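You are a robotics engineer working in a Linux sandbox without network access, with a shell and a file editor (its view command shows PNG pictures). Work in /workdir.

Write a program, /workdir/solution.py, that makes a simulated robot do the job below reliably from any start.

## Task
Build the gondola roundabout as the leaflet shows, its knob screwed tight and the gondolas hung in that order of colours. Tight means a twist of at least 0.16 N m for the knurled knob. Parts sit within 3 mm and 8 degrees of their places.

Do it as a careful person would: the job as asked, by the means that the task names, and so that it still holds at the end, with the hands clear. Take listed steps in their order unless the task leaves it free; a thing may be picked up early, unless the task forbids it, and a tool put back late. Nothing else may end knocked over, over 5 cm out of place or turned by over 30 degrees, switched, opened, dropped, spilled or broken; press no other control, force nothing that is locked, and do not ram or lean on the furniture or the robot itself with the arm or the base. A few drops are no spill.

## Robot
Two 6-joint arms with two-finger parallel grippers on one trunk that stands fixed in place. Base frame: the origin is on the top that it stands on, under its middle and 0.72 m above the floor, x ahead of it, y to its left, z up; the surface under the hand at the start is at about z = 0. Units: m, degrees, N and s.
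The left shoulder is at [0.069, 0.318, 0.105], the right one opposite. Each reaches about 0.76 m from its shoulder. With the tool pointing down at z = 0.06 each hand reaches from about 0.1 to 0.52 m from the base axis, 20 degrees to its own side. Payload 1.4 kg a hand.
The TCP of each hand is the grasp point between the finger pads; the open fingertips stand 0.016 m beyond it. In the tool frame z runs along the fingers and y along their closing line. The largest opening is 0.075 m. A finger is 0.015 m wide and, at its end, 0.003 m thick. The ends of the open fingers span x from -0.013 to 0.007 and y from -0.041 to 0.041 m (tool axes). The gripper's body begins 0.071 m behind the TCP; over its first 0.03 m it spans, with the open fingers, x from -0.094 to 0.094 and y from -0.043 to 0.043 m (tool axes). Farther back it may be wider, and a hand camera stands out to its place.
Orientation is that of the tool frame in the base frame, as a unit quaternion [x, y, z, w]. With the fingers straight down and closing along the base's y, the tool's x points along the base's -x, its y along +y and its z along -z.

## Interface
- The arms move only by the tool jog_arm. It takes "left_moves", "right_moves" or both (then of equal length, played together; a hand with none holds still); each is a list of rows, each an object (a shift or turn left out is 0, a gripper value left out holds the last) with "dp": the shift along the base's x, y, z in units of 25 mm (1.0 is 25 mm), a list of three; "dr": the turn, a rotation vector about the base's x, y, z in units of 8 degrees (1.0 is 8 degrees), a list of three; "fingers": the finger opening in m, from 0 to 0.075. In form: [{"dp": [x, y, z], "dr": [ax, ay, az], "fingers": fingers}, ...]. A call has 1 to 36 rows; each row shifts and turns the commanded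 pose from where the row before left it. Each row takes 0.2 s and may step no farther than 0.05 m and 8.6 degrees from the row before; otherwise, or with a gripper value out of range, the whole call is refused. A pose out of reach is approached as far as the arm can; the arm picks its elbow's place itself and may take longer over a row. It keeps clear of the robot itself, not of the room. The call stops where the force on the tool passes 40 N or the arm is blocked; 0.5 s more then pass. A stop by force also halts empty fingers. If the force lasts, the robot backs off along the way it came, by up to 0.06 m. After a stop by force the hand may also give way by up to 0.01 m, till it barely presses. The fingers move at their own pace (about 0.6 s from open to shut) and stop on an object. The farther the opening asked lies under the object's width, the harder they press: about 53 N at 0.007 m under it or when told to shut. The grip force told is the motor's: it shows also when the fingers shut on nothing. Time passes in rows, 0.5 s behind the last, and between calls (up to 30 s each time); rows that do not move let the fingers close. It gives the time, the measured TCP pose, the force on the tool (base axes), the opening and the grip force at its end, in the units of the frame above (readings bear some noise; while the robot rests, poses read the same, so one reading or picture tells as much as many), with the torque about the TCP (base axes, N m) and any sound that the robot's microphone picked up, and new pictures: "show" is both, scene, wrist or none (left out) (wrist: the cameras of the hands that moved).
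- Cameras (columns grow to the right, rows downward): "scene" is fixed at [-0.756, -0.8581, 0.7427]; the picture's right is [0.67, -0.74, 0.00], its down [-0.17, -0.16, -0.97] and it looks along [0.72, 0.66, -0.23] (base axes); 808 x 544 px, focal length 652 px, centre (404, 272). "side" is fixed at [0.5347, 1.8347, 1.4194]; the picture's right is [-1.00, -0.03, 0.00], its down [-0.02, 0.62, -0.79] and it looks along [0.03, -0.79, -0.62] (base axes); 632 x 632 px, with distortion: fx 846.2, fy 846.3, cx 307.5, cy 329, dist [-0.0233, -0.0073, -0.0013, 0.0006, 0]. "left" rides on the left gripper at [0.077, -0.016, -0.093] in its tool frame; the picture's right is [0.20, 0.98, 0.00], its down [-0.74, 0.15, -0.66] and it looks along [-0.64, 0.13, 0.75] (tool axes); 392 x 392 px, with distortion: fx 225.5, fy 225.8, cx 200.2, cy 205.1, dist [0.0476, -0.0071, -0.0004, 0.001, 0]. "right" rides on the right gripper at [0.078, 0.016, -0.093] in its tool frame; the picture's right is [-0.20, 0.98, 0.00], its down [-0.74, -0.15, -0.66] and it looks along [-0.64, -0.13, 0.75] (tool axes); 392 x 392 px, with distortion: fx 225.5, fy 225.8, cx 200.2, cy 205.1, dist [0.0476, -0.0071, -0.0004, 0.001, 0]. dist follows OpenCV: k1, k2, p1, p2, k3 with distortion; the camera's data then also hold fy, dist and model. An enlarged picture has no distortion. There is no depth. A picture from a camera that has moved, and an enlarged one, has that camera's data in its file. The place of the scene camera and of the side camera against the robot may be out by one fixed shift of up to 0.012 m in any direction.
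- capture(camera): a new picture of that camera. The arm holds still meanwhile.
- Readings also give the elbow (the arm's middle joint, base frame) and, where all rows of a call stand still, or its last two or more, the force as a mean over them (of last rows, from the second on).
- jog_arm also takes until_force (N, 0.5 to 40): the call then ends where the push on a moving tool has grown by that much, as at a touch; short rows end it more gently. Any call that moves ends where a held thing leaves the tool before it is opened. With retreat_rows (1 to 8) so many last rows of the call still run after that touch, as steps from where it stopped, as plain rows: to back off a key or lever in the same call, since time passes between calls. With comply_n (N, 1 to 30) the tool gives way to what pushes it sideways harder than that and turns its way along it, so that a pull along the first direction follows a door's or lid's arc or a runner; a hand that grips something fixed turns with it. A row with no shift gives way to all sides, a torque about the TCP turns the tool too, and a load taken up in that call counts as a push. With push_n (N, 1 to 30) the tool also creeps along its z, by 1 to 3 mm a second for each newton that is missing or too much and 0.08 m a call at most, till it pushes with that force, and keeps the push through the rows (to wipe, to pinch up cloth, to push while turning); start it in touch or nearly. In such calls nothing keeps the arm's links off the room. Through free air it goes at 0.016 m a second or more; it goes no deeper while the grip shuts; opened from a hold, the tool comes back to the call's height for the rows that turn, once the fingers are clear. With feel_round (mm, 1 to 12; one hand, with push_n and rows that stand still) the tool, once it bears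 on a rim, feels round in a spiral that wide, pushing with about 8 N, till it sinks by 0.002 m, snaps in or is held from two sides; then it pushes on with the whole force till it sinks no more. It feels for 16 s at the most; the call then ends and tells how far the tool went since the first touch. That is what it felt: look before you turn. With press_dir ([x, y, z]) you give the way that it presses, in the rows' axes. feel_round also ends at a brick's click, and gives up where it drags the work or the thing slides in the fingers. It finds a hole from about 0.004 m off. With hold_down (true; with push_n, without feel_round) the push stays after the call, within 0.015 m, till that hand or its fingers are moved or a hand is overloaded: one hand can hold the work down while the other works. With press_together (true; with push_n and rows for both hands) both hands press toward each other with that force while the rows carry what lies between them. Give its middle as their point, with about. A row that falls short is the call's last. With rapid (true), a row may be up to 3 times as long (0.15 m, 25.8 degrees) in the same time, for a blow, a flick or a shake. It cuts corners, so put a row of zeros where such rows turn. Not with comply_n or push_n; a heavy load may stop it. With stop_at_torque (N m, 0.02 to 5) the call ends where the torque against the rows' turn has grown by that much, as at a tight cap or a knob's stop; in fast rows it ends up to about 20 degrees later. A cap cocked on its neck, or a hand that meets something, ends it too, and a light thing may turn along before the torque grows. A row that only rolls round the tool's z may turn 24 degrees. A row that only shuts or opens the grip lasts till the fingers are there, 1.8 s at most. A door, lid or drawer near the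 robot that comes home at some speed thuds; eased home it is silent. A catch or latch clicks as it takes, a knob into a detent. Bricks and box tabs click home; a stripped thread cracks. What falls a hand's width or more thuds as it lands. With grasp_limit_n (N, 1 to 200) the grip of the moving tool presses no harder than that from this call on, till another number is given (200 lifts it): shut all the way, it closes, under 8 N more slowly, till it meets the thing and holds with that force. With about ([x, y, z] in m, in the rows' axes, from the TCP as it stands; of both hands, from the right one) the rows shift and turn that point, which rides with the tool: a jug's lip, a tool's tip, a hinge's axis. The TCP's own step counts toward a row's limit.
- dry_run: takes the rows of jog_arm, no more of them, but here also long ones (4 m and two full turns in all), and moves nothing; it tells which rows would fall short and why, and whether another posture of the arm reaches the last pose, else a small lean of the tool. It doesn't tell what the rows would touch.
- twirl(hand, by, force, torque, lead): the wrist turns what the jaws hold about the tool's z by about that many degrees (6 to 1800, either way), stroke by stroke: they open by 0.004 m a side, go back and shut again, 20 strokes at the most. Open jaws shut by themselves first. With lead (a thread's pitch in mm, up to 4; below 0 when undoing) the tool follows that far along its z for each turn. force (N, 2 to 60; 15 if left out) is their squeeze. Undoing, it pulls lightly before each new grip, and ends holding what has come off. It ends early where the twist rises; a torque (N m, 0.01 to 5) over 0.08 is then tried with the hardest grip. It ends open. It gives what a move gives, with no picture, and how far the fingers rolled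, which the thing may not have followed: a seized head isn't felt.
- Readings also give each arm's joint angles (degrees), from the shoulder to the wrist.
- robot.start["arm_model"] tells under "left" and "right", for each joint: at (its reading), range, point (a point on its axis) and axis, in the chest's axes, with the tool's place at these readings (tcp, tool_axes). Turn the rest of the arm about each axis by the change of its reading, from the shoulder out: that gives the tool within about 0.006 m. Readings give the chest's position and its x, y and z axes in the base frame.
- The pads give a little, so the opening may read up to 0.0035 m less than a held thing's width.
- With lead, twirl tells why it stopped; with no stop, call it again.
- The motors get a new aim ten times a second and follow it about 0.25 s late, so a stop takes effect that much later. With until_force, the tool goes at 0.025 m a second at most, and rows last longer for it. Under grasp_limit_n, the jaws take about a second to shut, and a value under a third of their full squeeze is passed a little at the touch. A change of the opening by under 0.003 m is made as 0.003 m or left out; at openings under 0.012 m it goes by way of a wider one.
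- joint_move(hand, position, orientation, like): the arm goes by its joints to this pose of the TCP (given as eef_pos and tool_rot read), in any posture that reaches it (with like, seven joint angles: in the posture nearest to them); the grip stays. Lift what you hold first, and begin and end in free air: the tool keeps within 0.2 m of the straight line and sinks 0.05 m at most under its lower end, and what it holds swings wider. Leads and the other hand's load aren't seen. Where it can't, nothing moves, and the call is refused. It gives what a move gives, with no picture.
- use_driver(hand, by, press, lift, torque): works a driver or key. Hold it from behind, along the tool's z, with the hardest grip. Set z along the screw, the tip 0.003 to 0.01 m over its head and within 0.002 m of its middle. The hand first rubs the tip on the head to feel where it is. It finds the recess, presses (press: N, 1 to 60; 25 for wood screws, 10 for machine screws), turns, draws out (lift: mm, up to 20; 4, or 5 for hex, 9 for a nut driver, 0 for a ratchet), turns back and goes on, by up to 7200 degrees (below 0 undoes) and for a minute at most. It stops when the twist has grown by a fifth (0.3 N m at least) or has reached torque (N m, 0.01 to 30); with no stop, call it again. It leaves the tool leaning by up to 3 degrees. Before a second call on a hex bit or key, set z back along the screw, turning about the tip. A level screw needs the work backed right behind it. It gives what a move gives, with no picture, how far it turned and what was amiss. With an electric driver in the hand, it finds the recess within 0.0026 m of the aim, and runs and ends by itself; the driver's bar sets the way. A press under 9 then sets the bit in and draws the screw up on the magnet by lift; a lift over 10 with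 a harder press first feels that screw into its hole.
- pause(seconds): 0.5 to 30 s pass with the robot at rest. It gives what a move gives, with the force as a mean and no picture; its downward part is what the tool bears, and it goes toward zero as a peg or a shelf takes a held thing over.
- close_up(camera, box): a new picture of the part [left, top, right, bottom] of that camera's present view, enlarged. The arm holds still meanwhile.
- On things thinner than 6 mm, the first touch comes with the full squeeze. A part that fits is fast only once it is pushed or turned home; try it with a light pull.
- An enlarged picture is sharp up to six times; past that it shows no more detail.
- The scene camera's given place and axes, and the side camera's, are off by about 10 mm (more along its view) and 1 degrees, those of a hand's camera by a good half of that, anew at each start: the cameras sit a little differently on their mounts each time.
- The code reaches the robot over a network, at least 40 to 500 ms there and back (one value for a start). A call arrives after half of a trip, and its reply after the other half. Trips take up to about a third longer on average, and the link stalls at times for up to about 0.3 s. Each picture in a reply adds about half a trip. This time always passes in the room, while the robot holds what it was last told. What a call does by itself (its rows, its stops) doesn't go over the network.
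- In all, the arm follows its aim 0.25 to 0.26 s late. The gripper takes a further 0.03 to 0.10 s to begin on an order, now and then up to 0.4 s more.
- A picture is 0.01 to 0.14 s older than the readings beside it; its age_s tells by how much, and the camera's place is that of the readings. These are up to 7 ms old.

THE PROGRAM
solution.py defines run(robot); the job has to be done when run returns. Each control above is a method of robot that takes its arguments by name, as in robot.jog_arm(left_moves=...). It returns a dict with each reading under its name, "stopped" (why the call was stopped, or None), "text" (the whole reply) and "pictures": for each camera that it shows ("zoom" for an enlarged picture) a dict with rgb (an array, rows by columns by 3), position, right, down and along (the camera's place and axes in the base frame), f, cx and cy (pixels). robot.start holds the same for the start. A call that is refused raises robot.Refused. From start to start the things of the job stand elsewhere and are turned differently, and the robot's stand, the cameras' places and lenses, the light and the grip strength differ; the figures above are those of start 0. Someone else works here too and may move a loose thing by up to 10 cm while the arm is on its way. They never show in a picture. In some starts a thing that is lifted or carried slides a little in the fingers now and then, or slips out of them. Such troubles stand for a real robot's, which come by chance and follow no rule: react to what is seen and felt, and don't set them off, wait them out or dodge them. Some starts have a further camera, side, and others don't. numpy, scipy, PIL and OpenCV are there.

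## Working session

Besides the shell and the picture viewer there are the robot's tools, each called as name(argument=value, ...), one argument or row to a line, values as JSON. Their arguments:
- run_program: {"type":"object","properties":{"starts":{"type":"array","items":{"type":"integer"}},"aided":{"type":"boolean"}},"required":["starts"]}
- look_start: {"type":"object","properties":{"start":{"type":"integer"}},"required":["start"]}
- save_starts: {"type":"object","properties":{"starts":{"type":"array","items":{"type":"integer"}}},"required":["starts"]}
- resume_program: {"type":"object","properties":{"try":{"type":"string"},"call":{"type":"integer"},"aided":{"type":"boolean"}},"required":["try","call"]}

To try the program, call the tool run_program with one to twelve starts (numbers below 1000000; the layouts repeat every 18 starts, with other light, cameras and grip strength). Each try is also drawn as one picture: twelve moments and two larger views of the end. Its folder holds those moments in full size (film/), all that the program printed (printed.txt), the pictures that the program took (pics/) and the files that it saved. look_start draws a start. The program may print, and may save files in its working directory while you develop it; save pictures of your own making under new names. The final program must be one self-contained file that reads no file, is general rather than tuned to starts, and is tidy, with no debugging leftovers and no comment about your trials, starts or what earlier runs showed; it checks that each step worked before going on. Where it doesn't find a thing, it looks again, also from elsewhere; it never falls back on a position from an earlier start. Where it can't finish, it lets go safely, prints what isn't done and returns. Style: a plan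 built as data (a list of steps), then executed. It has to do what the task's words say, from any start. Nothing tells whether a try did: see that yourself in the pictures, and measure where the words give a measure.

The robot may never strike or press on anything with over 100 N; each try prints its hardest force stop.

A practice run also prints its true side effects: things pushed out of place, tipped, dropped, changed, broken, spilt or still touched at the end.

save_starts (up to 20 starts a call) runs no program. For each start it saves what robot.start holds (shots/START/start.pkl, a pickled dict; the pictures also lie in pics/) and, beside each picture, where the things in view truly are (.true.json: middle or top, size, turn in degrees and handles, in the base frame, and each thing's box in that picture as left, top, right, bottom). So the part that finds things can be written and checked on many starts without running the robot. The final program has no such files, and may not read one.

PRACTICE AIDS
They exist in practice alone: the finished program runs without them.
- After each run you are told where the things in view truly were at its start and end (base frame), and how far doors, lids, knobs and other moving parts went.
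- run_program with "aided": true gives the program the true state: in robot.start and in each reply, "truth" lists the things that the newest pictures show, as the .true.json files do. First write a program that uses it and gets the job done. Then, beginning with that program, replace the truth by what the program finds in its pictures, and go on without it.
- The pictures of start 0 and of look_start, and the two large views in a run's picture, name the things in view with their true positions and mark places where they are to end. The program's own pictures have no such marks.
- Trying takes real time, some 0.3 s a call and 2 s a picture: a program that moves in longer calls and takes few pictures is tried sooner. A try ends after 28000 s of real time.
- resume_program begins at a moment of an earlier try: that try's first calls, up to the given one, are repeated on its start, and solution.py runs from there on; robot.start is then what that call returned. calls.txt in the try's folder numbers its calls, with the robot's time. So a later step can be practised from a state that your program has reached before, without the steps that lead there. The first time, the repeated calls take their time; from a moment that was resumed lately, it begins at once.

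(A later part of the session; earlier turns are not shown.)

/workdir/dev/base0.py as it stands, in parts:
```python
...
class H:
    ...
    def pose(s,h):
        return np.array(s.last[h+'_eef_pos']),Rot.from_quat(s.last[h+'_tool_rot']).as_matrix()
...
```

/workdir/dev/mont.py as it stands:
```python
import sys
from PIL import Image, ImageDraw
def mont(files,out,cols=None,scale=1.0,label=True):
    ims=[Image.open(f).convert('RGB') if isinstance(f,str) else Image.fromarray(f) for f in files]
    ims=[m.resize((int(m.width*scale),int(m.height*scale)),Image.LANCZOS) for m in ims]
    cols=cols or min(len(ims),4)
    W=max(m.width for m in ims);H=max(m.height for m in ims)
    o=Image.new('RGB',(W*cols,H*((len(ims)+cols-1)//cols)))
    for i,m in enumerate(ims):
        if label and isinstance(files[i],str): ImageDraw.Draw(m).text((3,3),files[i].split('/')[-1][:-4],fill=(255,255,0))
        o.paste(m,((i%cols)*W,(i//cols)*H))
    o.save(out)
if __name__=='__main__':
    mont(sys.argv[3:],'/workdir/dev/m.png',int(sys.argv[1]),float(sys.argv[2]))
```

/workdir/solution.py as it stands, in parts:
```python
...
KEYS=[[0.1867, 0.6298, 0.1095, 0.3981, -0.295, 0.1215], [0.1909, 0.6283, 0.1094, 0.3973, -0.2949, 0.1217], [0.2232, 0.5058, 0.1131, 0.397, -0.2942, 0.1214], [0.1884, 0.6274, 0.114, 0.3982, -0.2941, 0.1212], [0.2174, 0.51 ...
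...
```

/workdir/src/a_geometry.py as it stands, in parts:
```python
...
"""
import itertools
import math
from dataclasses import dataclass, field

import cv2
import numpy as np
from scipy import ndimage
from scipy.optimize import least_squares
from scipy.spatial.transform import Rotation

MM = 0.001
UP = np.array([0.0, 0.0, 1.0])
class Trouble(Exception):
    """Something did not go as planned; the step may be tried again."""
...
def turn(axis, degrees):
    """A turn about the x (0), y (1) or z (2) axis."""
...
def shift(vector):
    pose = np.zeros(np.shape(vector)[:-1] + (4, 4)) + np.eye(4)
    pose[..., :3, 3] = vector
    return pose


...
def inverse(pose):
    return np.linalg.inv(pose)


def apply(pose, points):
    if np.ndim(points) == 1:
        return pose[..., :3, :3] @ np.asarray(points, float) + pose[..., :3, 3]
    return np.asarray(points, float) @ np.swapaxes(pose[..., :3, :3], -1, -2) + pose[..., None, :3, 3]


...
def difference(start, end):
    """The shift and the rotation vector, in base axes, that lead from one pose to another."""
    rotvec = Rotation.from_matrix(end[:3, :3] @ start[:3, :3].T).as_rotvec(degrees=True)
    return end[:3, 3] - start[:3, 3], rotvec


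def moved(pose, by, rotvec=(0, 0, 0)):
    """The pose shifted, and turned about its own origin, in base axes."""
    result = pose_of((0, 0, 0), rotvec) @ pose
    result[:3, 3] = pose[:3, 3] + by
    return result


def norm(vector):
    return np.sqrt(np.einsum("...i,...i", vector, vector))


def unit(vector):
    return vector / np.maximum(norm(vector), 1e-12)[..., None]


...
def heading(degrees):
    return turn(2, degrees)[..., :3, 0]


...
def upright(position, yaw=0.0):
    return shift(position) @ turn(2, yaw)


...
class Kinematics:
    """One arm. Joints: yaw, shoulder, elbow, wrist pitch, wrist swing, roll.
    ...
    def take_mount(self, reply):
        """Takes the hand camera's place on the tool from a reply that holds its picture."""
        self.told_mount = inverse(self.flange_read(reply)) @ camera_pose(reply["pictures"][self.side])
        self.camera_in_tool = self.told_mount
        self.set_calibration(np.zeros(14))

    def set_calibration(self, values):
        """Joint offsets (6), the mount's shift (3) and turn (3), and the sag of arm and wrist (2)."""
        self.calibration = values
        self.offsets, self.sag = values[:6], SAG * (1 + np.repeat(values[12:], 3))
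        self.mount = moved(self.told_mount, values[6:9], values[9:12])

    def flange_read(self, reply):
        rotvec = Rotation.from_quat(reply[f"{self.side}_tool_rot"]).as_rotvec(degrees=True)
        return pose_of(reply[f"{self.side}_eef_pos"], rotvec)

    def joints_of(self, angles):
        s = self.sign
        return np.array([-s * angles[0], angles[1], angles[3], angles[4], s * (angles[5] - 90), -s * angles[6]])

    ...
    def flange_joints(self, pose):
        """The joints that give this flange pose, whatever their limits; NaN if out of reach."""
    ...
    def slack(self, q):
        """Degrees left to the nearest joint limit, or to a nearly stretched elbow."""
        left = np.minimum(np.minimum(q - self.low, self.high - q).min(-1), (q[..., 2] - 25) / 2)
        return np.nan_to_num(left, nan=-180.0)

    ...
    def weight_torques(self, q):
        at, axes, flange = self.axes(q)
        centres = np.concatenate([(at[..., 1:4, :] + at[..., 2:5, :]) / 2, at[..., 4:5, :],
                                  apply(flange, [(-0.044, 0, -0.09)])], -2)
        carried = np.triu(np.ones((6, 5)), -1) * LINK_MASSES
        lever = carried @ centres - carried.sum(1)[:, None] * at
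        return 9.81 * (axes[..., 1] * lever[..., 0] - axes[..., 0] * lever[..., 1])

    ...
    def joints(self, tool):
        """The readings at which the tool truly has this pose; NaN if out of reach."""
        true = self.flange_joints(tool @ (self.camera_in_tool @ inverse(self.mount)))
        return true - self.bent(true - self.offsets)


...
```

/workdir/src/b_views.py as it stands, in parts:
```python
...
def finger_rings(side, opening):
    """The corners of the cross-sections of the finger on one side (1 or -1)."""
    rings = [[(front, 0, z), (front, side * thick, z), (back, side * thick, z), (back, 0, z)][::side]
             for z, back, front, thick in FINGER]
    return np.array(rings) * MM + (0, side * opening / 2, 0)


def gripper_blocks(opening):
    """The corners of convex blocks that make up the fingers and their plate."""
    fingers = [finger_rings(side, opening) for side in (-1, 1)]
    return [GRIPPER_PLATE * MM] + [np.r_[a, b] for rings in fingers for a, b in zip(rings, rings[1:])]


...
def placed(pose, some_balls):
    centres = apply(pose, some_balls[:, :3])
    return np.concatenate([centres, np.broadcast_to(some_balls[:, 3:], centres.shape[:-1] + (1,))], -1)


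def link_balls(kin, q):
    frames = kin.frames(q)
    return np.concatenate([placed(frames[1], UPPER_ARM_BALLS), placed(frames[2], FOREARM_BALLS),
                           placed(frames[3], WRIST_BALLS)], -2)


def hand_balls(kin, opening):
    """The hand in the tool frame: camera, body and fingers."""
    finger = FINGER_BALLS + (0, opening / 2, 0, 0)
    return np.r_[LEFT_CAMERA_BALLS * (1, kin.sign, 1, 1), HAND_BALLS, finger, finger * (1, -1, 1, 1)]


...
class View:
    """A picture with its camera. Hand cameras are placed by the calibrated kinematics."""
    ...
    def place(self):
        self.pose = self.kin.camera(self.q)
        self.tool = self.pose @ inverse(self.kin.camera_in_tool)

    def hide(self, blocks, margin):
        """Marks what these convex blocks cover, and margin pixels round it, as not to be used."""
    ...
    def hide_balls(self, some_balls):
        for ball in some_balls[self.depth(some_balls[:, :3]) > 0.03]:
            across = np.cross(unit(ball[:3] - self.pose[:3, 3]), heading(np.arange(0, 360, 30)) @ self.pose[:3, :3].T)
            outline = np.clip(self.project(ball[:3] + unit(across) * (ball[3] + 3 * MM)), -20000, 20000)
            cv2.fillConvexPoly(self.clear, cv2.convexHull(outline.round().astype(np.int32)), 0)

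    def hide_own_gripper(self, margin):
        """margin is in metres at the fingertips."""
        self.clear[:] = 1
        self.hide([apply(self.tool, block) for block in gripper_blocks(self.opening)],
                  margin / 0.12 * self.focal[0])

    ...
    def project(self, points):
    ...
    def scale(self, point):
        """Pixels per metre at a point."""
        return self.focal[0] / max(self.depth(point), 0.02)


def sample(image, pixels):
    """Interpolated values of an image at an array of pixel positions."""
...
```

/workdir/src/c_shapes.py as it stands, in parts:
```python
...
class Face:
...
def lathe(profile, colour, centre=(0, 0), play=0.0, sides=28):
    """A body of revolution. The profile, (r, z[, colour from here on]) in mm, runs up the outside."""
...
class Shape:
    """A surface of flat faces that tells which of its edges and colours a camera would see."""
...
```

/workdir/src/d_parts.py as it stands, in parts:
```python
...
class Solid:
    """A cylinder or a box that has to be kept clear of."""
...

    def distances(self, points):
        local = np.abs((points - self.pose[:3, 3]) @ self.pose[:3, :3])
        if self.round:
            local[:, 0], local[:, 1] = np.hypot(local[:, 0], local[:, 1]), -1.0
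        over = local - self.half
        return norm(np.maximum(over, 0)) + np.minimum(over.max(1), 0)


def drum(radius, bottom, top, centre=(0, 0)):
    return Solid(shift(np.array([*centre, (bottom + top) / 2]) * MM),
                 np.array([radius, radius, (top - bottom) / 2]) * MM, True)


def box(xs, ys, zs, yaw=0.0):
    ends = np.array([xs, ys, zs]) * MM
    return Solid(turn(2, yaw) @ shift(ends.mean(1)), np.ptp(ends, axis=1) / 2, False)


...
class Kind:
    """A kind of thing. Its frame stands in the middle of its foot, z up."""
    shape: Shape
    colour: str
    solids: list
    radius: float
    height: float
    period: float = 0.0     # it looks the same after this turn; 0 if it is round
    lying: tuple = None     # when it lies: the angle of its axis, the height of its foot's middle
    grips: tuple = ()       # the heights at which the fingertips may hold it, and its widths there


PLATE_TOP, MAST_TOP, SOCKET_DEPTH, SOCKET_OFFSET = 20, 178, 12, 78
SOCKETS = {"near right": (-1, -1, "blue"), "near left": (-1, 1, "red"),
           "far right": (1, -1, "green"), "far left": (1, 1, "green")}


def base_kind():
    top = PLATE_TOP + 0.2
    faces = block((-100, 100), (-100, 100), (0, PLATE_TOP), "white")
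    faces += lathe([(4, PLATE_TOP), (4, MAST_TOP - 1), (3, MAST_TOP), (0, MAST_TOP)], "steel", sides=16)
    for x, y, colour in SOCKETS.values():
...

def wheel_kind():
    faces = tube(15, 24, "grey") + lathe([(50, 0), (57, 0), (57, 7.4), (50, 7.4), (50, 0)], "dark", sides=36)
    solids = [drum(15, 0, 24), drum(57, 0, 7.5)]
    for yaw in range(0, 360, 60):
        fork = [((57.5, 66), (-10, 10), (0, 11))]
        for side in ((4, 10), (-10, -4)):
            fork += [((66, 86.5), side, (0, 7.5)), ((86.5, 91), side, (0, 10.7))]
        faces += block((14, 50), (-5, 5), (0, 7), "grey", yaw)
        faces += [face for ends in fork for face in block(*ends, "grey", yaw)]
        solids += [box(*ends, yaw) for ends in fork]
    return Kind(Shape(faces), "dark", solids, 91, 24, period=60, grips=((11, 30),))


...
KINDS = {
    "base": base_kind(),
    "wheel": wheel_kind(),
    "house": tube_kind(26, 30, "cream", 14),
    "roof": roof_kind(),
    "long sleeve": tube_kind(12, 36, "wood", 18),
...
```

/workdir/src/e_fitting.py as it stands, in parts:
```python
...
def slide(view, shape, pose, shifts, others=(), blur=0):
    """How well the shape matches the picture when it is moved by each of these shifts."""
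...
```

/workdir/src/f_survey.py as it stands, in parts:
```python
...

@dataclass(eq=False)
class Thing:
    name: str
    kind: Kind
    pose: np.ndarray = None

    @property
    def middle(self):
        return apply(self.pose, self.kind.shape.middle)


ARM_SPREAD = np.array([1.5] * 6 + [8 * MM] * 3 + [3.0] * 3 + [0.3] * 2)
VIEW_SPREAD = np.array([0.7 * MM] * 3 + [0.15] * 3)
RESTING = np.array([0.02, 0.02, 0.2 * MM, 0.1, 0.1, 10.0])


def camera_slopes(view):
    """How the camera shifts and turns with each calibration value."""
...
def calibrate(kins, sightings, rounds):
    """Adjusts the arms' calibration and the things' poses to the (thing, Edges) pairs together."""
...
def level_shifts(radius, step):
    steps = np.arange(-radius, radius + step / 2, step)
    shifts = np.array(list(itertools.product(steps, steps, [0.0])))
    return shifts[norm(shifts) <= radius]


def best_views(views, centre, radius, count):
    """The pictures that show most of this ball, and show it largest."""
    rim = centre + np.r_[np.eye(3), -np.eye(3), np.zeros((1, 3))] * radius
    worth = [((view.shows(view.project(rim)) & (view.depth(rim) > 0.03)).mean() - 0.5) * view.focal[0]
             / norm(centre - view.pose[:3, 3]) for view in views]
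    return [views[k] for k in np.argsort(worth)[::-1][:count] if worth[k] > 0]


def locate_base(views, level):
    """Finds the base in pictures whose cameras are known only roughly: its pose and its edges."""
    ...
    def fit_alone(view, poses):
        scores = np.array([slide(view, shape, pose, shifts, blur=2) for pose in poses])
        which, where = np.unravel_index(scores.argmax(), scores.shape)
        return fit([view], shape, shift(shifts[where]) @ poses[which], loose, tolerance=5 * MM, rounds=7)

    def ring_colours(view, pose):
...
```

View /workdir/dev/m.png

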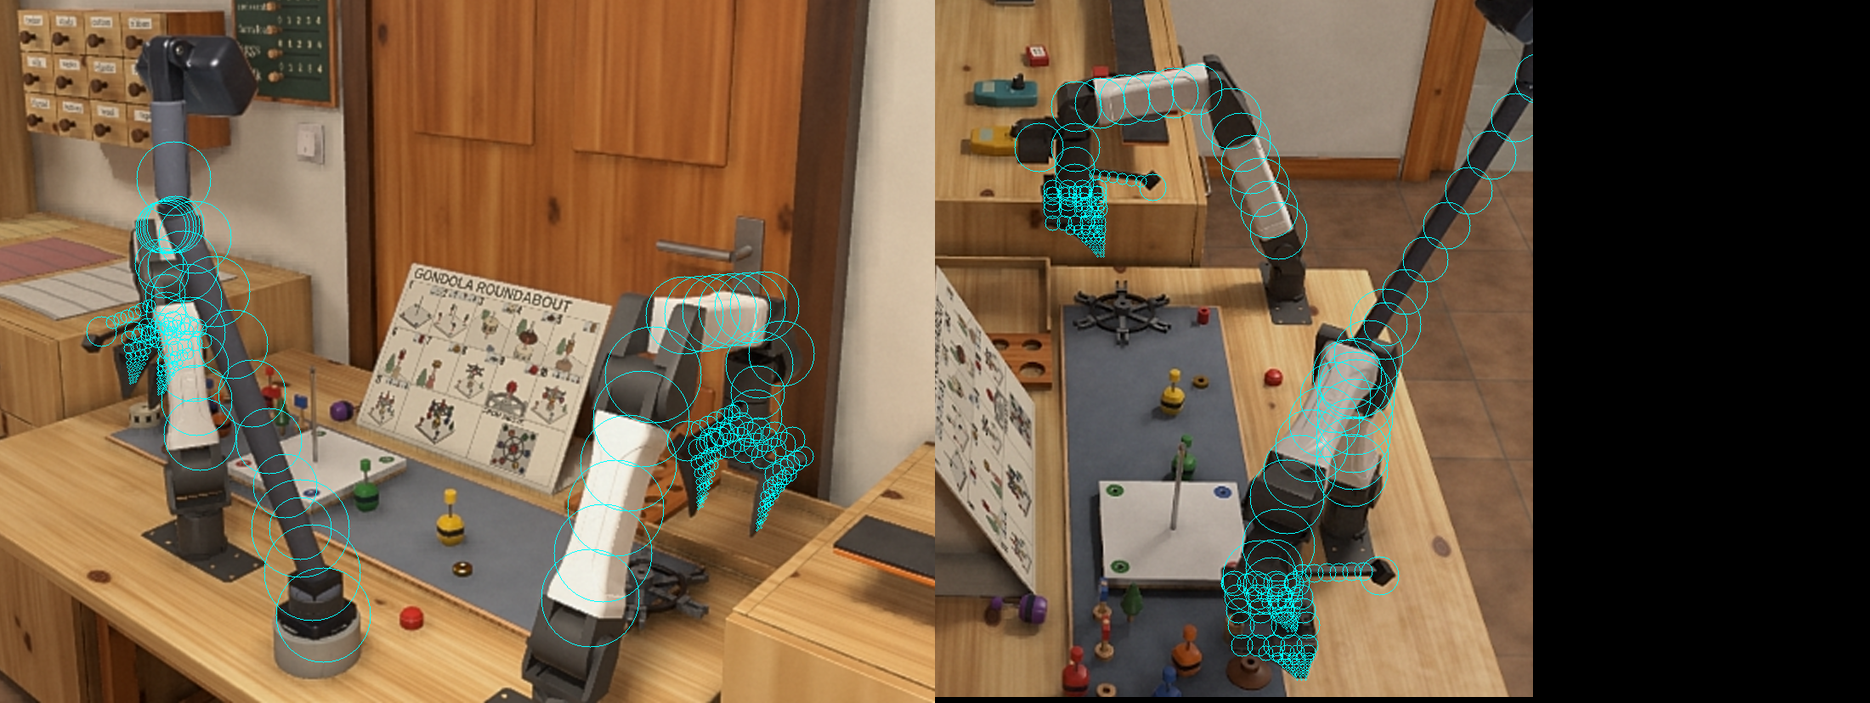

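```bash
cd /workdir && python3 - <<'E'
p='src/a_geometry.py';s=open(p).read()
s=s.replace("from scipy.optimize import least_squares\n","from scipy.sparse.csgraph import dijkstra\nfrom scipy.spatial.distance import cdist\n")
s=s.replace("from dataclasses import dataclass, field\n","from dataclasses import dataclass\nfrom functools import cached_property\n")
open(p,'w').write(s)
p='src/d_parts.py';s=open(p).read()
s=s.replace('''    def distances(self, points):''','''    def at(self, pose):
        return Solid(pose @ self.pose, self.half, self.round)

    @property
    def corners(self):
        return apply(self.pose, np.array(list(itertools.product((-1, 1), repeat=3))) * self.half)

    def distances(self, points):''')
s=s.replace('''and its widths there

''','''and its widths there

    @cached_property
    def balls(self):
        """Small balls spread evenly over its surface."""
        points = np.r_[self.shape.edges[:, 0], self.shape.edges.mean(1)]
        chosen = points[:1]
        while len(chosen) < 60:
            chosen = np.r_[chosen, [points[cdist(points, chosen).min(1).argmax()]]]
        return np.c_[chosen, np.zeros(len(chosen))]

''')
s=s.replace('''def wheel_kind():''','''TRAY_X, TRAY_Y, TRAY_TOP = (-125, 140), (-585, 392), 9
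HOLDERS, HOLDER_HEIGHT = [(105, 151 + 68 * k) for k in range(4)], 11


def tray_kind():
    """The tray with its peg holders. Its frame lies on the felt, where the base is set out."""
    (x0, x1), (y0, y1), rim = TRAY_X, TRAY_Y, 5
    felt = np.array([(x0 + rim, y0 + rim, 0), (x1 - rim, y0 + rim, 0), (x1 - rim, y1 - rim, 0), (x0 + rim, y1 - rim, 0)])
    faces = [Face(felt * MM, "felt")]
    for centre in HOLDERS:
        faces += lathe([(12, 0), (12, HOLDER_HEIGHT), (5, HOLDER_HEIGHT)], "wood", centre, sides=20)
    solids = [drum(12, 0, HOLDER_HEIGHT, centre) for centre in HOLDERS]
    return Kind(Shape(faces), "felt", solids, 0, 0, period=360)


def wheel_kind():''').replace('''    "base": base_kind(),''','''    "tray": tray_kind(),
    "base": base_kind(),''')
s+='''@dataclass(eq=False)
class Thing:
    name: str
    kind: Kind
    pose: np.ndarray = None   # None while it is in a hand or has not been found
    fitted: bool = False

    @property
    def middle(self):
        return apply(self.pose, self.kind.shape.middle)

    @property
    def solids(self):
        return [solid.at(self.pose) for solid in self.kind.solids]


'''
open(p,'w').write(s)
p='src/f_survey.py';s=open(p).read()
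a=s.index('@dataclass(eq=False)');b=s.index('ARM_SPREAD =');s=s[:a]+s[b:]
open(p,'w').write(s)
E
git -C /workdir init -q 2>/dev/null; mv src/f_survey.py src/f_finding.py
cat > src/g_room.py <<'E'
# ---------------------------------------------------------------- what the arms have to keep clear of

FAR = 0.04
TRUNK = [drum(58, 0, 160), box((-260, 30), (-55, 55), (100, 800))]
TABLE = box((-900, 900), (-1500, 1500), (-100, 0))
# Round the tray, in its frame: the leaflet and its stand, a rack, a box, two benches and the wall.
FURNITURE = [box((-3, 8), (-290, 140), (0, 305)).at(shift((0.195, 0, -TRAY_TOP * MM)) @ turn(1, 29)),
             box((260, 400), (-290, 140), (-9, 100)), box((155, 385), (-475, -335), (-9, 40)),
             box((145, 400), (-700, -465), (-9, 40)), box((-130, 500), (525, 1500), (-9, 185)),
             box((-300, 500), (-1800, -715), (-9, 230)), box((390, 600), (-1800, 1500), (-9, 1500))]
# Until they have been seen: whatever stands on the table, and whatever stands round it.
UNSEEN_PARTS = [box((-900, 900), (-1500, 1500), (0, 95))]
UNSEEN_FURNITURE = [box((-900, 900), (-1500, 1500), (0, 210)), box((520, 900), (-1500, 1500), (0, 300)),
                    box((600, 900), (-1500, 1500), (0, 1500))]


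def gaps_to(groups, some_balls):
    """The gap from each ball to the nearest solid of these groups, up to FAR."""
    flat = some_balls.reshape(-1, 4)
    gaps = np.full(len(flat), FAR)
    lows, highs = np.array((flat[:, :3] - flat[:, 3:] - FAR).T), np.array((flat[:, :3] + flat[:, 3:] + FAR).T)
    for solids in filter(None, groups):
        corners = np.concatenate([solid.corners for solid in solids])
        near = np.flatnonzero(lows[2] < corners[:, 2].max())
        for k in (1, 0):
            near = near[(lows[k, near] < corners[:, k].max()) & (highs[k, near] > corners[:, k].min())]
        for solid in solids if len(near) else ():
            gaps[near] = np.minimum(gaps[near], solid.distances(flat[near, :3]) - flat[near, 3])
    return gaps.reshape(some_balls.shape[:-1])


def gap_between(ones, others):
    """The least gap between two sets of balls; either may be a stack of sets."""
    a, b = ones[..., :3], np.swapaxes(others[..., :3], -1, -2)
    squares = (a * a).sum(-1)[..., None] + (b * b).sum(-2)[..., None, :] - 2 * a @ b
    return (np.sqrt(np.abs(squares)) - ones[..., 3, None] - others[..., None, :, 3]).min((-1, -2))


class Room:
    """What is known of the table and of the things on it."""

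    def __init__(self, names):
        self.things = {name: Thing(name, KINDS[name.rstrip(" 12")]) for name in ("tray", "base", *names)}
        self.tray, self.base = self.things["tray"], self.things["base"]
        self.parts = [self.things[name] for name in names]
        self.fixtures = list(TRUNK)
        self.unseen = UNSEEN_FURNITURE

    def standing(self, ignore=()):
        return [thing for thing in self.things.values() if thing.pose is not None and thing not in ignore]

    def shapes(self, ignore=()):
        """The shapes that may hide something from a camera, with their poses."""
        return [(thing.kind.shape, thing.pose) for thing in self.standing(ignore)]

    def obstacles(self, ignore=()):
        """Groups of solids: all that stands on the table or round it."""
        return [[solid] for solid in self.fixtures] + [thing.solids for thing in self.standing(ignore)]

    def floor(self):
        tray = [] if self.tray.pose is None else [box(TRAY_X, TRAY_Y, (-TRAY_TOP, 0)).at(self.tray.pose)]
        return [[TABLE], tray]

    def level(self, points):
        """The height of the tray or of the bare table under these points."""
        x, y, _ = np.moveaxis(apply(inverse(self.tray.pose), points), -1, 0) / MM
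        return TRAY_TOP * MM * ((x > TRAY_X[0]) & (x < TRAY_X[1]) & (y > TRAY_Y[0]) & (y < TRAY_Y[1]))


E
cat > src/h_arm.py <<'E'
# ---------------------------------------------------------------- moving an arm

LEVERS = np.array([6.5, 6.5, 6, 4, 3, 2.5]) * MM   # about how far a degree of each joint moves the hand
BERTH = 16 * MM
SLACK = 3.0
# A joint stands still while its command lies within a band round it, which widens with its load.
BAND = np.array([0.3, 0.25, 0.25, 0.6, 0.65, 0.68])
BAND_PER_LOAD = np.array([0.105, 0.105, 0.105, 0.55, 0.55, 0.55])
BAND_MIDDLE = np.array([0, -0.12, -0.2, 0, 0, 0])


def travel(one, other):
    return norm((one - other) * LEVERS)


def eased(count):
    return (1 - np.cos(np.linspace(0, math.pi, count + 1)[1:])) / 2


class Arm:
    """Moves one arm without touching anything, and takes pictures with its camera."""

    def __init__(self, robot, room, side):
        self.robot, self.room, self.side = robot, room, side
        self.kin = Kinematics(side, robot.start)
        self.lens = View(robot.start["pictures"][side], self.kin)
        self.other, self.load, self.load_in_tool = None, None, None
        self.random = np.random.default_rng(0)
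        self.home = np.array([25.0 * self.kin.sign, -35, 80, 75, 0, 0])
        self.read(robot.start)
        self.aim, self.adrift = self.q, True
        self.lookouts = self.random.uniform((-125, -60, 35, -50, -62, -110), (125, 75, 160, 83, 62, 110), (70000, 6))
        self.place_lookouts()
        foot = self.kin.foot[:2] / MM
        room.fixtures += [drum(55, 0, 150, foot + (10, 0)), box(foot[0] + np.array([-40, 40]), foot[1] + np.array([-103, 103]), (0, 22))]

    def place_lookouts(self):
        """Keeps those of the sampled postures that bring the camera over the table."""
        cameras = np.concatenate([self.kin.camera(some) for some in np.array_split(self.lookouts, 20)])
        keep = (cameras[:, 2, 3] > 0.07) & (cameras[:, 2, 3] < 0.55) & (cameras[:, 2, 2] < 0.5) & (cameras[:, 0, 3] > -0.1)
        self.lookouts, self.cameras = self.lookouts[keep], cameras[keep].astype(np.float32)

    def read(self, reply):
        self.reply = reply
        self.q = (self.kin.joints_of(reply[f"{self.side}_joint angles"])
                  + self.kin.flange_joints(self.kin.flange_read(reply))) / 2
        self.opening = max(reply[f"{self.side}_opening"], 0.0)

    @property
    def tool(self):
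        return self.kin.tool(self.q)

    # -------- keeping clear

    def hand(self):
        """The hand as it is, with its load: balls in the tool frame."""
        load = placed(self.load_in_tool, self.load.kind.balls) if self.load else np.zeros((0, 4))
        return np.r_[hand_balls(self.kin, self.opening), load]

    def body(self, q, hand=None):
        return np.concatenate([link_balls(self.kin, q), placed(self.kin.tool(q), self.hand() if hand is None else hand)], -2)

    def clearance(self, q, hand=None, ignore=(), alone=False):
        """The least gap at each of these postures; alone leaves the other arm out."""
        body = self.body(q, hand)
        upper, fore, wrist, camera, rest = np.split(body, np.cumsum(
            [len(UPPER_ARM_BALLS), len(FOREARM_BALLS), len(WRIST_BALLS), len(LEFT_CAMERA_BALLS)]), -2)
        ahead = ((wrist[..., 0, :3] - self.kin.foot) * heading(q[..., 0])).sum(-1)
        gaps = [gaps_to(self.room.obstacles(ignore) + self.room.floor() + [self.room.unseen], body).min(-1),
                gap_between(camera, np.concatenate([upper, fore], -2)), gap_between(rest[..., ::2, :], upper), ahead - 0.06]
        if not alone:
            gaps.append(gap_between(body[..., ::2, :], self.other.body(self.other.q)[::2]) - 20 * MM)
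        return np.min(gaps, 0)

    def route(self, goal):
        """Postures that lead to the goal by straight joint moves; None if there is no way."""
        start = self.q
        tight = self.clearance(np.array([start, goal])) - 1.5 * MM

        def free(one, other):
            q = np.linspace(one, other, int(travel(one, other) / (9 * MM)) + 3)
            needed = np.minimum(tight[0] + 0.15 * travel(q, start), tight[1] + 0.15 * travel(q, goal))
            return (self.clearance(q) >= np.minimum(needed, BERTH)).all()

        if free(start, goal):
            return [goal]
        for count in (40, 200):
            share, lift = self.random.uniform(-0.2, 1.2, (count, 1)).clip(0, 1), self.random.uniform(0.1, 1, (count, 1))
            vias = start + share * (goal - start)
            vias += lift * ((self.home - vias) * (0, 1, 1, 0.5, 0.5, 0.3) + self.random.normal(0, count ** 0.5 * 1.5, (count, 6)))
            vias = vias[(self.kin.slack(vias) > SLACK) & (np.abs(vias[:, 4]) < 70) & (self.clearance(vias) > BERTH)]
            nodes = np.r_[[start, goal], vias]
            lengths, checked = travel(nodes[:, None], nodes) + 0.05, set()
            for _ in range(count * 2):
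                total, before = dijkstra(lengths, indices=1, return_predecessors=True)
                if np.isinf(total[0]):
                    break
                path = [0]
                while path[-1] != 1:
                    path.append(before[path[-1]])
                for a, b in zip(path, path[1:]):
                    if (a, b) not in checked and not free(nodes[a], nodes[b]):
                        lengths[a, b] = lengths[b, a] = np.inf
                        break
                    checked.add((a, b))
                else:
                    return list(nodes[path[1:]])
        return None

    # -------- moving

    def play(self, aims, fingers=None, **options):
        """Commands these postures, one to a row."""
        rows = []
        for aim in aims:
            by, rotvec = difference(self.kin.flange(self.aim), self.kin.flange(aim))
            count = int(max(norm(by) / 0.049, norm(rotvec) / 8.5)) + 1
            row = {"dp": (by / 0.025 / count).tolist(), "dr": (rotvec / 8 / count).tolist()}
            rows += [row if fingers is None else {**row, "fingers": float(fingers)}] * count
            self.aim = aim
        for first in range(0, len(rows), 36):
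            self.read(self.robot.jog_arm(**{f"{self.side}_moves": rows[first:first + 36]}, **options))
            hindrance = self.reply["stopped"] or next((key for key in self.reply if "out of reach" in key), None)
            if hindrance:
                debug("hindered", self.reply["text"])  # dev
                self.aim, self.adrift = self.q, True
                raise Trouble(f"the {self.side} arm was stopped: {hindrance}")

    def neutral(self, q):
        """The command under which the joints rest at q without straining either way."""
        return q + BAND_MIDDLE

    def glide(self, path, rest=2, **options):
        """Follows these postures, each joint led by as much as its friction takes."""
        path = np.array(path)
        ahead = np.diff(np.r_[[self.q], path], axis=0)
        way = np.tanh(ahead / np.maximum(np.abs(ahead).max(1, keepdims=True), 1e-6) * np.abs(ahead).sum(0).max() / 0.12)
        aims = self.neutral(path) + way * (BAND + BAND_PER_LOAD * np.abs(self.kin.weight_torques(path))) / 2
        self.play(list(aims) + [aims[-1]] * rest, **options)

    def swing(self, goal, rest=0):
        """A straight move of the joints."""
        count = int(max(travel(self.q, goal) / 0.028, np.abs(goal - self.q).sum() / 8.5)) + 2
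        self.glide(self.q + np.outer(eased(count), goal - self.q), rest)

    def line(self, goal, speed=0.06, rest=2, **options):
        """A straight move of the tool to this pose."""
        start = self.tool
        by, rotvec = difference(start, goal)
        count = int(max(norm(by), norm(rotvec) * 2 * MM) / (0.2 * speed)) + 2
        path = self.kin.joints(np.array([moved(start, by * share, rotvec * share) for share in eased(count)]))
        if self.kin.slack(path).min() < min(0.8, self.kin.slack(self.q) - 0.1):
            raise Trouble(f"the {self.side} arm cannot reach there")
        self.glide(path, rest, **options)

    def follow(self, route):
        for via in route[:-1]:
            self.swing(via)
        self.swing(route[-1], rest=2)
        if self.adrift and self.clearance(self.q) > BERTH:
            self.regain_aim()

    def regain_aim(self):
        """After a stop the commanded pose is unknown; an absolute move makes it known again."""
        flange = self.kin.flange(self.q)
        self.aim, self.adrift = self.q, False
        self.read(self.robot.joint_move(hand=self.side, position=flange[:3, 3].tolist(),
                                        orientation=Rotation.from_matrix(flange[:3, :3]).as_quat().tolist()))

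    def go(self, goal):
        """Moves through free air to this posture, and sends the other arm home if it is in the way."""
        crowded = self.clearance(goal) < min(BERTH, self.clearance(goal, alone=True))
        route = None if crowded else self.route(goal)
        if route is None:
            self.other.follow(self.other.route(self.other.home) or [self.other.q])
            route = self.route(goal)
        if route is None:
            raise Trouble(f"the {self.side} arm finds no free way")
        self.follow(route)

    def set_fingers(self, opening, **options):
        self.play([self.aim], opening, **options)

    # -------- looking

    def go_to_see(self, target, radius, cost, ignore=(), avoid=None):
        """Moves to the cheapest posture that has the ball in plain view; False if there is none.

        cost rates the rays from the camera to the target; avoid holds balls that the other arm will take up.
        """
        self.lens.opening = self.opening
        self.lens.place()
        self.lens.hide_own_gripper(4 * MM)
        window = cv2.distanceTransform(np.pad(self.lens.clear, 1), cv2.DIST_L2, 3)
        rays = target - self.cameras[:, :3, 3]
        local = np.einsum("ni,nij->nj", rays, self.cameras[:, :3, :3])
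        room = sample(window, self.lens.project(apply(self.lens.pose, local)).clip(-9, 999) + 1)
        seeing = np.flatnonzero((local[:, 2] > 0.08) & (room > 8 + radius * self.lens.focal[0] / np.abs(local[:, 2])))
        costs = cost(rays[seeing]) + 0.08 * travel(self.lookouts[seeing], self.q)
        blocking = self.other.body(self.other.q) if avoid is None else avoid[0]
        for batch in np.array_split(seeing[np.argsort(costs)[:1500]], 25):
            q, eyes = self.lookouts[batch], self.cameras[batch, :3, 3]
            if not len(q):
                break
            sight = np.linspace(eyes + 0.03 * unit(rays[batch]), target - min(radius, 0.02) * unit(rays[batch]), 30, axis=1)
            sight = np.concatenate([sight, np.full(sight.shape[:2] + (1,), 4 * MM)], -1)
            good = ((self.clearance(q) > 1.3 * BERTH) & (gaps_to(self.room.obstacles(ignore), sight).min(1) > 0)
                    & (gap_between(sight, link_balls(self.kin, q)) > 0) & (gap_between(sight[:, :-3], blocking) > 0))
            for posture in q[good]:
                if avoid is None or gap_between(self.body(posture)[::2], avoid[:, ::2]).min() > 0.045:
                    route = self.route(posture)
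                    if route:
                        self.follow(route)
                        return True
        return False

    def look(self, target=None, radius=0.0):
        """A picture from the hand's camera: the whole, or enlarged round a ball."""
        if target is None:
            picture = self.robot.capture(camera=self.side)["pictures"][self.side]
        else:
            self.lens.pose = self.kin.camera(self.q)
            size = self.lens.size.min()
            half = int(np.clip(radius * self.lens.scale(target), size / 12 + 1, size / 2))
            low = (self.lens.project(target) - half).clip(0, size - 2 * half).round().astype(int)
            picture = self.robot.close_up(camera=self.side, box=[*low.tolist(), *(low + 2 * half).tolist()])["pictures"]["zoom"]
        view = View(picture, self.kin, self.opening)
        view.hide_own_gripper(1.2 * MM)
        view.hide_balls(np.r_[link_balls(self.kin, self.q)[:len(UPPER_ARM_BALLS)],
                              self.other.body(self.other.q, hand_balls(self.other.kin, self.other.opening))])
        return view


E
```

```text
(no output)
```

```bash
cd /workdir && sed -i 's/costs = cost(rays\[seeing\]) +/costs = cost(rays[seeing], self.lookouts[seeing]) +/; s/cost rates the rays from the camera to the target;/cost rates the rays to the target and the postures;/' src/h_arm.py
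cat >> src/f_finding.py <<'E'
def locate_fingers(kin, views):
    """Finds where the camera sits on the tool, from the open fingers that all its pictures show."""
    faces = []
    for rings in (finger_rings(side, WIDE)[:3] for side in (-1, 1)):
        faces += [Face(rings[0], "dark")] + [Face(np.array([low[k - 1], low[k], high[k], high[k - 1]]), "dark")
                                             for high, low in zip(rings, rings[1:]) for k in range(4)]
    shape, view = Shape(faces), copy.copy(views[0])
    shape.painted[:] = False
    view.rgb, view.pose, view.cache = np.mean([v.rgb for v in views], 0), kin.told_mount, {}
    view.clear = np.ones_like(view.clear)
    shifts = level_shifts(20 * MM, 0.5 * MM) @ view.pose[:3, :3].T
    poses = [shift(view.pose[:3, 2] * depth * MM) for depth in range(-20, 21, 2)]
    pose = best_slide([view], shape, poses, shifts, blur=1)[1]
    for _ in range(2):
        found = fit([view], shape, pose, (0.01, 0.01, 0.01, 0.4, 0.4, 0.4), prior=np.eye(4), tolerance=0.8 * MM)
        pose = found.pose
    debug("fingers", kin.side, found.score, difference(np.eye(4), pose))  # dev
    if found.edges < 0.4:
        raise Trouble(f"the {kin.side} camera does not show its fingers")
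    kin.camera_in_tool = inverse(pose) @ kin.told_mount


def locate_tray(views, base):
    """Finds the tray on which the base stands."""
    shape, others = KINDS["tray"].shape, [(base.kind.shape, base.pose)]
    pose = upright(base.pose[:3, 3])
    return fit(views, shape, pose, (0.02, 0.02, 0.1 * MM, 0.01, 0.01, 1), others, tolerance=6 * MM, count=900).pose


E
python3 - <<'E'
p='/workdir/src/f_finding.py';s=open(p).read()
s=s.replace('''        scores = np.array([slide(view, shape, pose, shifts, blur=2) for pose in poses])
        which, where = np.unravel_index(scores.argmax(), scores.shape)
        return fit([view], shape, shift(shifts[where]) @ poses[which], loose, tolerance=5 * MM, rounds=7)
''','''        return fit([view], shape, best_slide([view], shape, poses, shifts, blur=2)[1], loose, tolerance=5 * MM, rounds=7)
''').replace('''def best_views(''','''def best_slide(views, shape, poses, shifts, others=(), blur=0):
    """Of these poses, each moved by each of the shifts, the one that matches best: its score and itself."""
    scores = np.array([np.mean([slide(view, shape, pose, shifts, others, blur) for view in views], 0) for pose in poses])
    which, where = np.unravel_index(scores.argmax(), scores.shape)
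    return scores.max(), shift(shifts[where]) @ poses[which]


def best_views(''')
open(p,'w').write(s)
p='/workdir/src/a_geometry.py';s=open(p).read();s=s.replace('import itertools','import copy\nimport itertools');open(p,'w').write(s)
E
cat > src/i_survey.py <<'E'
# ---------------------------------------------------------------- the survey

class Surveyor:
    """Looks over the table with both hands' cameras, calibrates the arms and finds the things."""

    def __init__(self, room, arms):
        self.room, self.arms, self.views = room, arms, []

    def glance(self, arm, target, radius, cost, enlarged=False):
        """Takes a picture of a ball from the posture that cost rates best, if there is one."""
        if arm.go_to_see(np.array(target), radius, cost, ignore=self.room.standing()):
            self.views.append(arm.look())
            if enlarged:
                self.views.append(arm.look(target, radius))

    def novelty(self, arm, postures):
        """How far each posture is from the nearest one in which the arm has taken a picture."""
        return cdist(postures, [arm.home] + [view.q for view in self.views if view.kin is arm.kin]).min(1)

    def raise_hands(self):
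        for arm in self.arms:
            arm.swing(np.array([arm.q[0], 0, 62, 80, 0, arm.q[5]]))
            arm.regain_aim()
            arm.play([arm.aim] * 3, WIDE, show="wrist")
            arm.kin.take_mount(arm.reply)

    def find_bearings(self):
        """From high up, finds the fingers, the base and the tray, and by that the furniture."""
        room = self.room
        for arm in self.arms:
            for x, y in ((0.3, 0.5), (0.35, 0.3), (0.3, 0.1), (0.35, -0.05), (0.3, -0.2)):
                self.glance(arm, (x, y * arm.kin.sign, 0), 0.15, lambda rays, q: norm(rays) + 0.4 * unit(rays)[:, 2])
            locate_fingers(arm.kin, [view for view in self.views if view.kin is arm.kin])
            arm.set_fingers(0.0)
        for view in self.views:
            view.place()
            view.hide([apply(view.tool, block) for block in gripper_blocks(view.opening)], 3)
        room.base.pose, found = locate_base(self.views, TRAY_TOP * MM)
        calibrate([arm.kin for arm in self.arms], [(room.base, edges) for edges in found], 4)
        room.tray.pose = locate_tray(self.views, room.base)
        room.fixtures += [solid.at(room.tray.pose) for solid in FURNITURE]
        room.unseen = UNSEEN_PARTS

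    def calibrate_arms(self):
        """Looks at the base from unlike postures, and adjusts the arms' models to the pictures."""
        base = self.room.base
        for arm in self.arms[::-1]:
            arm.place_lookouts()
            for _ in range(7):
                self.glance(arm, base.pose[:3, 3] + UP * 0.06, 0.13,
                            lambda rays, q: norm(rays) - self.novelty(arm, q) / 250, enlarged=True)
            arm.go(arm.home)

    def look_over_table(self):
        spots = apply(self.room.tray.pose, [(x, y, 0) for y in np.arange(-0.54, 0.45, 0.19) for x in (-0.13, 0.13)])
        for arm in self.arms:
            for spot in spots[::-arm.kin.sign]:
                if norm(spot - arm.kin.foot) < norm(spot - arm.other.kin.foot) + 0.1:
                    self.glance(arm, spot, 0.12, lambda rays, q: norm(rays) + 0.3 * unit(rays)[:, 2])
            arm.go(arm.home)


E
cat > dev/harness.py <<'E'
# ---- development harness (never in the final program)
import pickle as _pickle, sys as _sys, time as _time, os as _os, traceback as _tb, io as _io
cv2.setNumThreads(0)
np.set_printoptions(precision=3,suppress=True,linewidth=220)
class _Pk(_pickle.Pickler):
    def persistent_id(s,o):
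        if isinstance(o,type) and globals().get(o.__name__) is o and o.__module__==Kind.__module__: return ('c',o.__name__)
        if isinstance(o,Kind): return ('k',[n for n,k in KINDS.items() if k is o][0])
        if isinstance(o,_Rec): return ('r',0)
class _Un(_pickle.Unpickler):
    def persistent_load(s,p): return {'c':lambda:globals()[p[1]],'k':lambda:KINDS[p[1]],'r':lambda:_G.get('robot')}[p[0]]()
_G={}
def _vstate(v):
    d=dict(v.__dict__);d['cache']={};d['clear']=np.packbits(d['clear']);return d
def _vset(v,d):
    v.__dict__.update(d);v.clear=np.unpackbits(v.clear)[:v.size.prod()].reshape(v.size[::-1]).copy()
View.__getstate__=_vstate;View.__setstate__=_vset
def save(name,obj):
    with open(name+'.pkl','wb') as f: _Pk(f).dump(obj)
def load(path):
    with open(path,'rb') as f: return _Un(f).load()
def debug(*a):
    r=_G.get('robot')
    print(*([f'[{r.n} t{r.t:.0f} c{_time.process_time():.0f}]'] if r else []),*[round(float(x),3) if isinstance(x,(float,np.floating)) else x for x in a],file=_G.get('log',_sys.stdout),flush=True)
def keep(tag,obj):
    if 'robot' in _G: save(f'k{_G["robot"].n:04d}_{tag}'.replace(' ','_'),obj)
class _Rec:
    def __init__(s,robot): s.r=robot;s.start=robot.start;s.Refused=robot.Refused;s.n=0;s.t=0;s.truth={}
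    def __getattr__(s,name):
        def call(**k):
            r=getattr(s.r,name)(**k);s.n+=1;s.t=r.get('time_s',s.t)
            for t in r.get('truth') or []: s.truth[t['name']]=t
            return r
        return call
def _begin(robot):
    _G['robot']=_Rec(robot);_G['log']=open('log.txt','w')
    _G['layout']=int(np.argmin(norm(np.array(KEYS)-np.r_[robot.start['left_eef_pos'],robot.start['right_eef_pos']])))
    return _G['robot']
E
cat > dev/build.py <<'E'
import glob,sys,re
src=''.join(open(f).read() for f in sorted(glob.glob('/workdir/src/*.py')))
if sys.argv[1:]==['final']:
    out=''.join(l for l in src.splitlines(True) if not l.rstrip().endswith('# dev')).rstrip()+'\n'
else:
    out="import os\nos.environ['OPENBLAS_NUM_THREADS']='1'\n"+src+''.join(open('/workdir/dev/'+f+'.py').read()+'\n' for f in ['keys','harness']+sys.argv[1:])
compile(out,'solution.py','exec');open('/workdir/solution.py','w').write(out);print(len(out.splitlines()),'lines')
E
cat > dev/x3.py <<'E'
NAMES=["blue flag","red flag","fir 1","fir 2","house","roof","long sleeve","short sleeve","ring","wheel","knob"]+[c+" gondola" for c in ("blue","yellow","red","purple","orange","green")]
def run(robot):
    robot=_begin(robot)
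    room=Room(NAMES);arms=[Arm(robot,room,s) for s in ('left','right')];arms[0].other,arms[1].other=arms[::-1]
    S=Surveyor(room,arms)
    try:
        for f in (S.raise_hands,S.find_bearings,S.calibrate_arms,S.look_over_table):
            f();debug(f.__name__,len(S.views))
            for v in S.views: v.cache={}
    except Exception: debug(_tb.format_exc());print('failed')
    save('survey',S)
    import resource;debug(resource.getrusage(0).ru_maxrss)
E
sed -i "s#^np.set_printoptions.*#for _f in ('keys','harness'): exec(compile(open(f'/workdir/dev/{_f}.py').read(),f'/workdir/dev/{_f}.py','exec'),globals())#" dev/lib.py
cat > dev/t10.py <<'E'
from lib import *
exec(open('x3.py').read())
class Fake:
    Refused=Exception
    def __init__(s,n):
        s.start=pickle.load(open(f'/workdir/shots/{n}/start.pkl','rb'));s.k={h:Kinematics(h,s.start) for h in ('left','right')};s.P={h:k.flange_read(s.start) for h,k in s.k.items()};s.o=dict(left=.075,right=.075);s.t=0
    def rep(s):
        r=dict(stopped=None,pictures={},time_s=s.t)
        for h,k in s.k.items():
            q=k.flange_joints(s.P[h]);g=k.sign;r[h+'_joint angles']=[-g*q[0],q[1],0,q[2],q[3],g*q[4]+90,-g*q[5]];r[h+'_eef_pos']=s.P[h][:3,3];r[h+'_tool_rot']=Rotation.from_matrix(s.P[h][:3,:3]).as_quat();r[h+'_opening']=s.o[h]
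            C=s.P[h]@k.told_mount;r['pictures'][h]={**s.start['pictures'][h],'position':C[:3,3],'right':C[:3,0],'down':C[:3,1],'along':C[:3,2]}
        return r
    def jog_arm(s,left_moves=(),right_moves=(),**k):
        for h,m in (('left',left_moves),('right',right_moves)):
            for r in m: s.P[h]=moved(s.P[h],np.array(r['dp'])*.025,np.array(r['dr'])*8);s.o[h]=r.get('fingers',s.o[h]);s.t+=.2
        s.t+=.75;return s.rep()
    def joint_move(s,**k): return s.rep()
    def capture(s,camera): s.t+=.4;return s.rep()
    def close_up(s,camera,box): r=s.capture(camera);r['pictures']['zoom']=r['pictures'][camera];return r
if __name__=='__main__':
  for n in range(18):
    robot=Fake(n);room=Room(NAMES);t=time.time();arms=[Arm(robot,room,s) for s in ('left','right')];arms[0].other,arms[1].other=arms[::-1];S=Surveyor(room,arms)
    b=[x for x in json.load(open(f'/workdir/shots/{n}/pics/000_scene.true.json'))['things'] if 'base' in x['name']][0];P=upright([*b['centre'][:2],.009])
    room.base.pose=P;fx=list(room.fixtures);room.fixtures+=[s.at(P) for s in FURNITURE];room.unseen=[]
    print(n,[a.clearance(np.linspace(a.q,[a.q[0],0,62,80,0,a.q[5]],30))[[0,3,6,10,15,20,29]] for a in arms],round(time.time()-t,1))
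    if n in (0,15):
        room.base.pose=None;fx,room.fixtures=room.fixtures,fx;room.unseen=UNSEEN_FURNITURE;S.raise_hands();print([a.clearance(a.q) for a in arms],[a.clearance(a.home) for a in arms])
        try:S.find_bearings()
        except Trouble as e: print(e)
        print(len(S.views),robot.t,time.time()-t)
        for a in arms:a.kin.set_calibration(np.zeros(14));a.set_fingers(0)
        room.base.pose=room.tray.pose=P;room.fixtures=fx;room.unseen=UNSEEN_PARTS
        for f in (S.calibrate_arms,S.look_over_table): f();print(len(S.views),robot.t,time.time()-t)
        if n==0:
          for v in S.views: print(v.kin.side[0],v.q.round(),v.pose[:3,3])
E
cd dev && python3 t10.py | uniq
```

```text
0 [array([-0.067, -0.067, -0.066, -0.066, -0.065, -0.065, -0.065]), array([-0.068, -0.067, -0.067, -0.066, -0.066, -0.065, -0.065])] 0.3
[np.float64(-0.124901255421601), np.float64(-0.12490120239526885)] [np.float64(-0.13032543867133023), np.float64(-0.13032543867133023)]Traceback (most recent call last):
  File "/workdir/dev/t10.py", line 28, in <module>
    try:S.find_bearings()
        ~~~~~~~~~~~~~~~^^
  File "/workdir/src/i_survey.py", line 33, in find_bearings
    locate_fingers(arm.kin, [view for view in self.views if view.kin is arm.kin])
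    ~~~~~~~~~~~~~~^^^^^^^^^^^^^^^^^^^^^^^^^^^^^^^^^^^^^^^^^^^^^^^^^^^^^^^^^^^^^^^
  File "/workdir/src/f_finding.py", line 141, in locate_fingers
    shape, view = Shape(faces), copy.copy(views[0])
                                          ~~~~~^^^
IndexError: list index out of range
```

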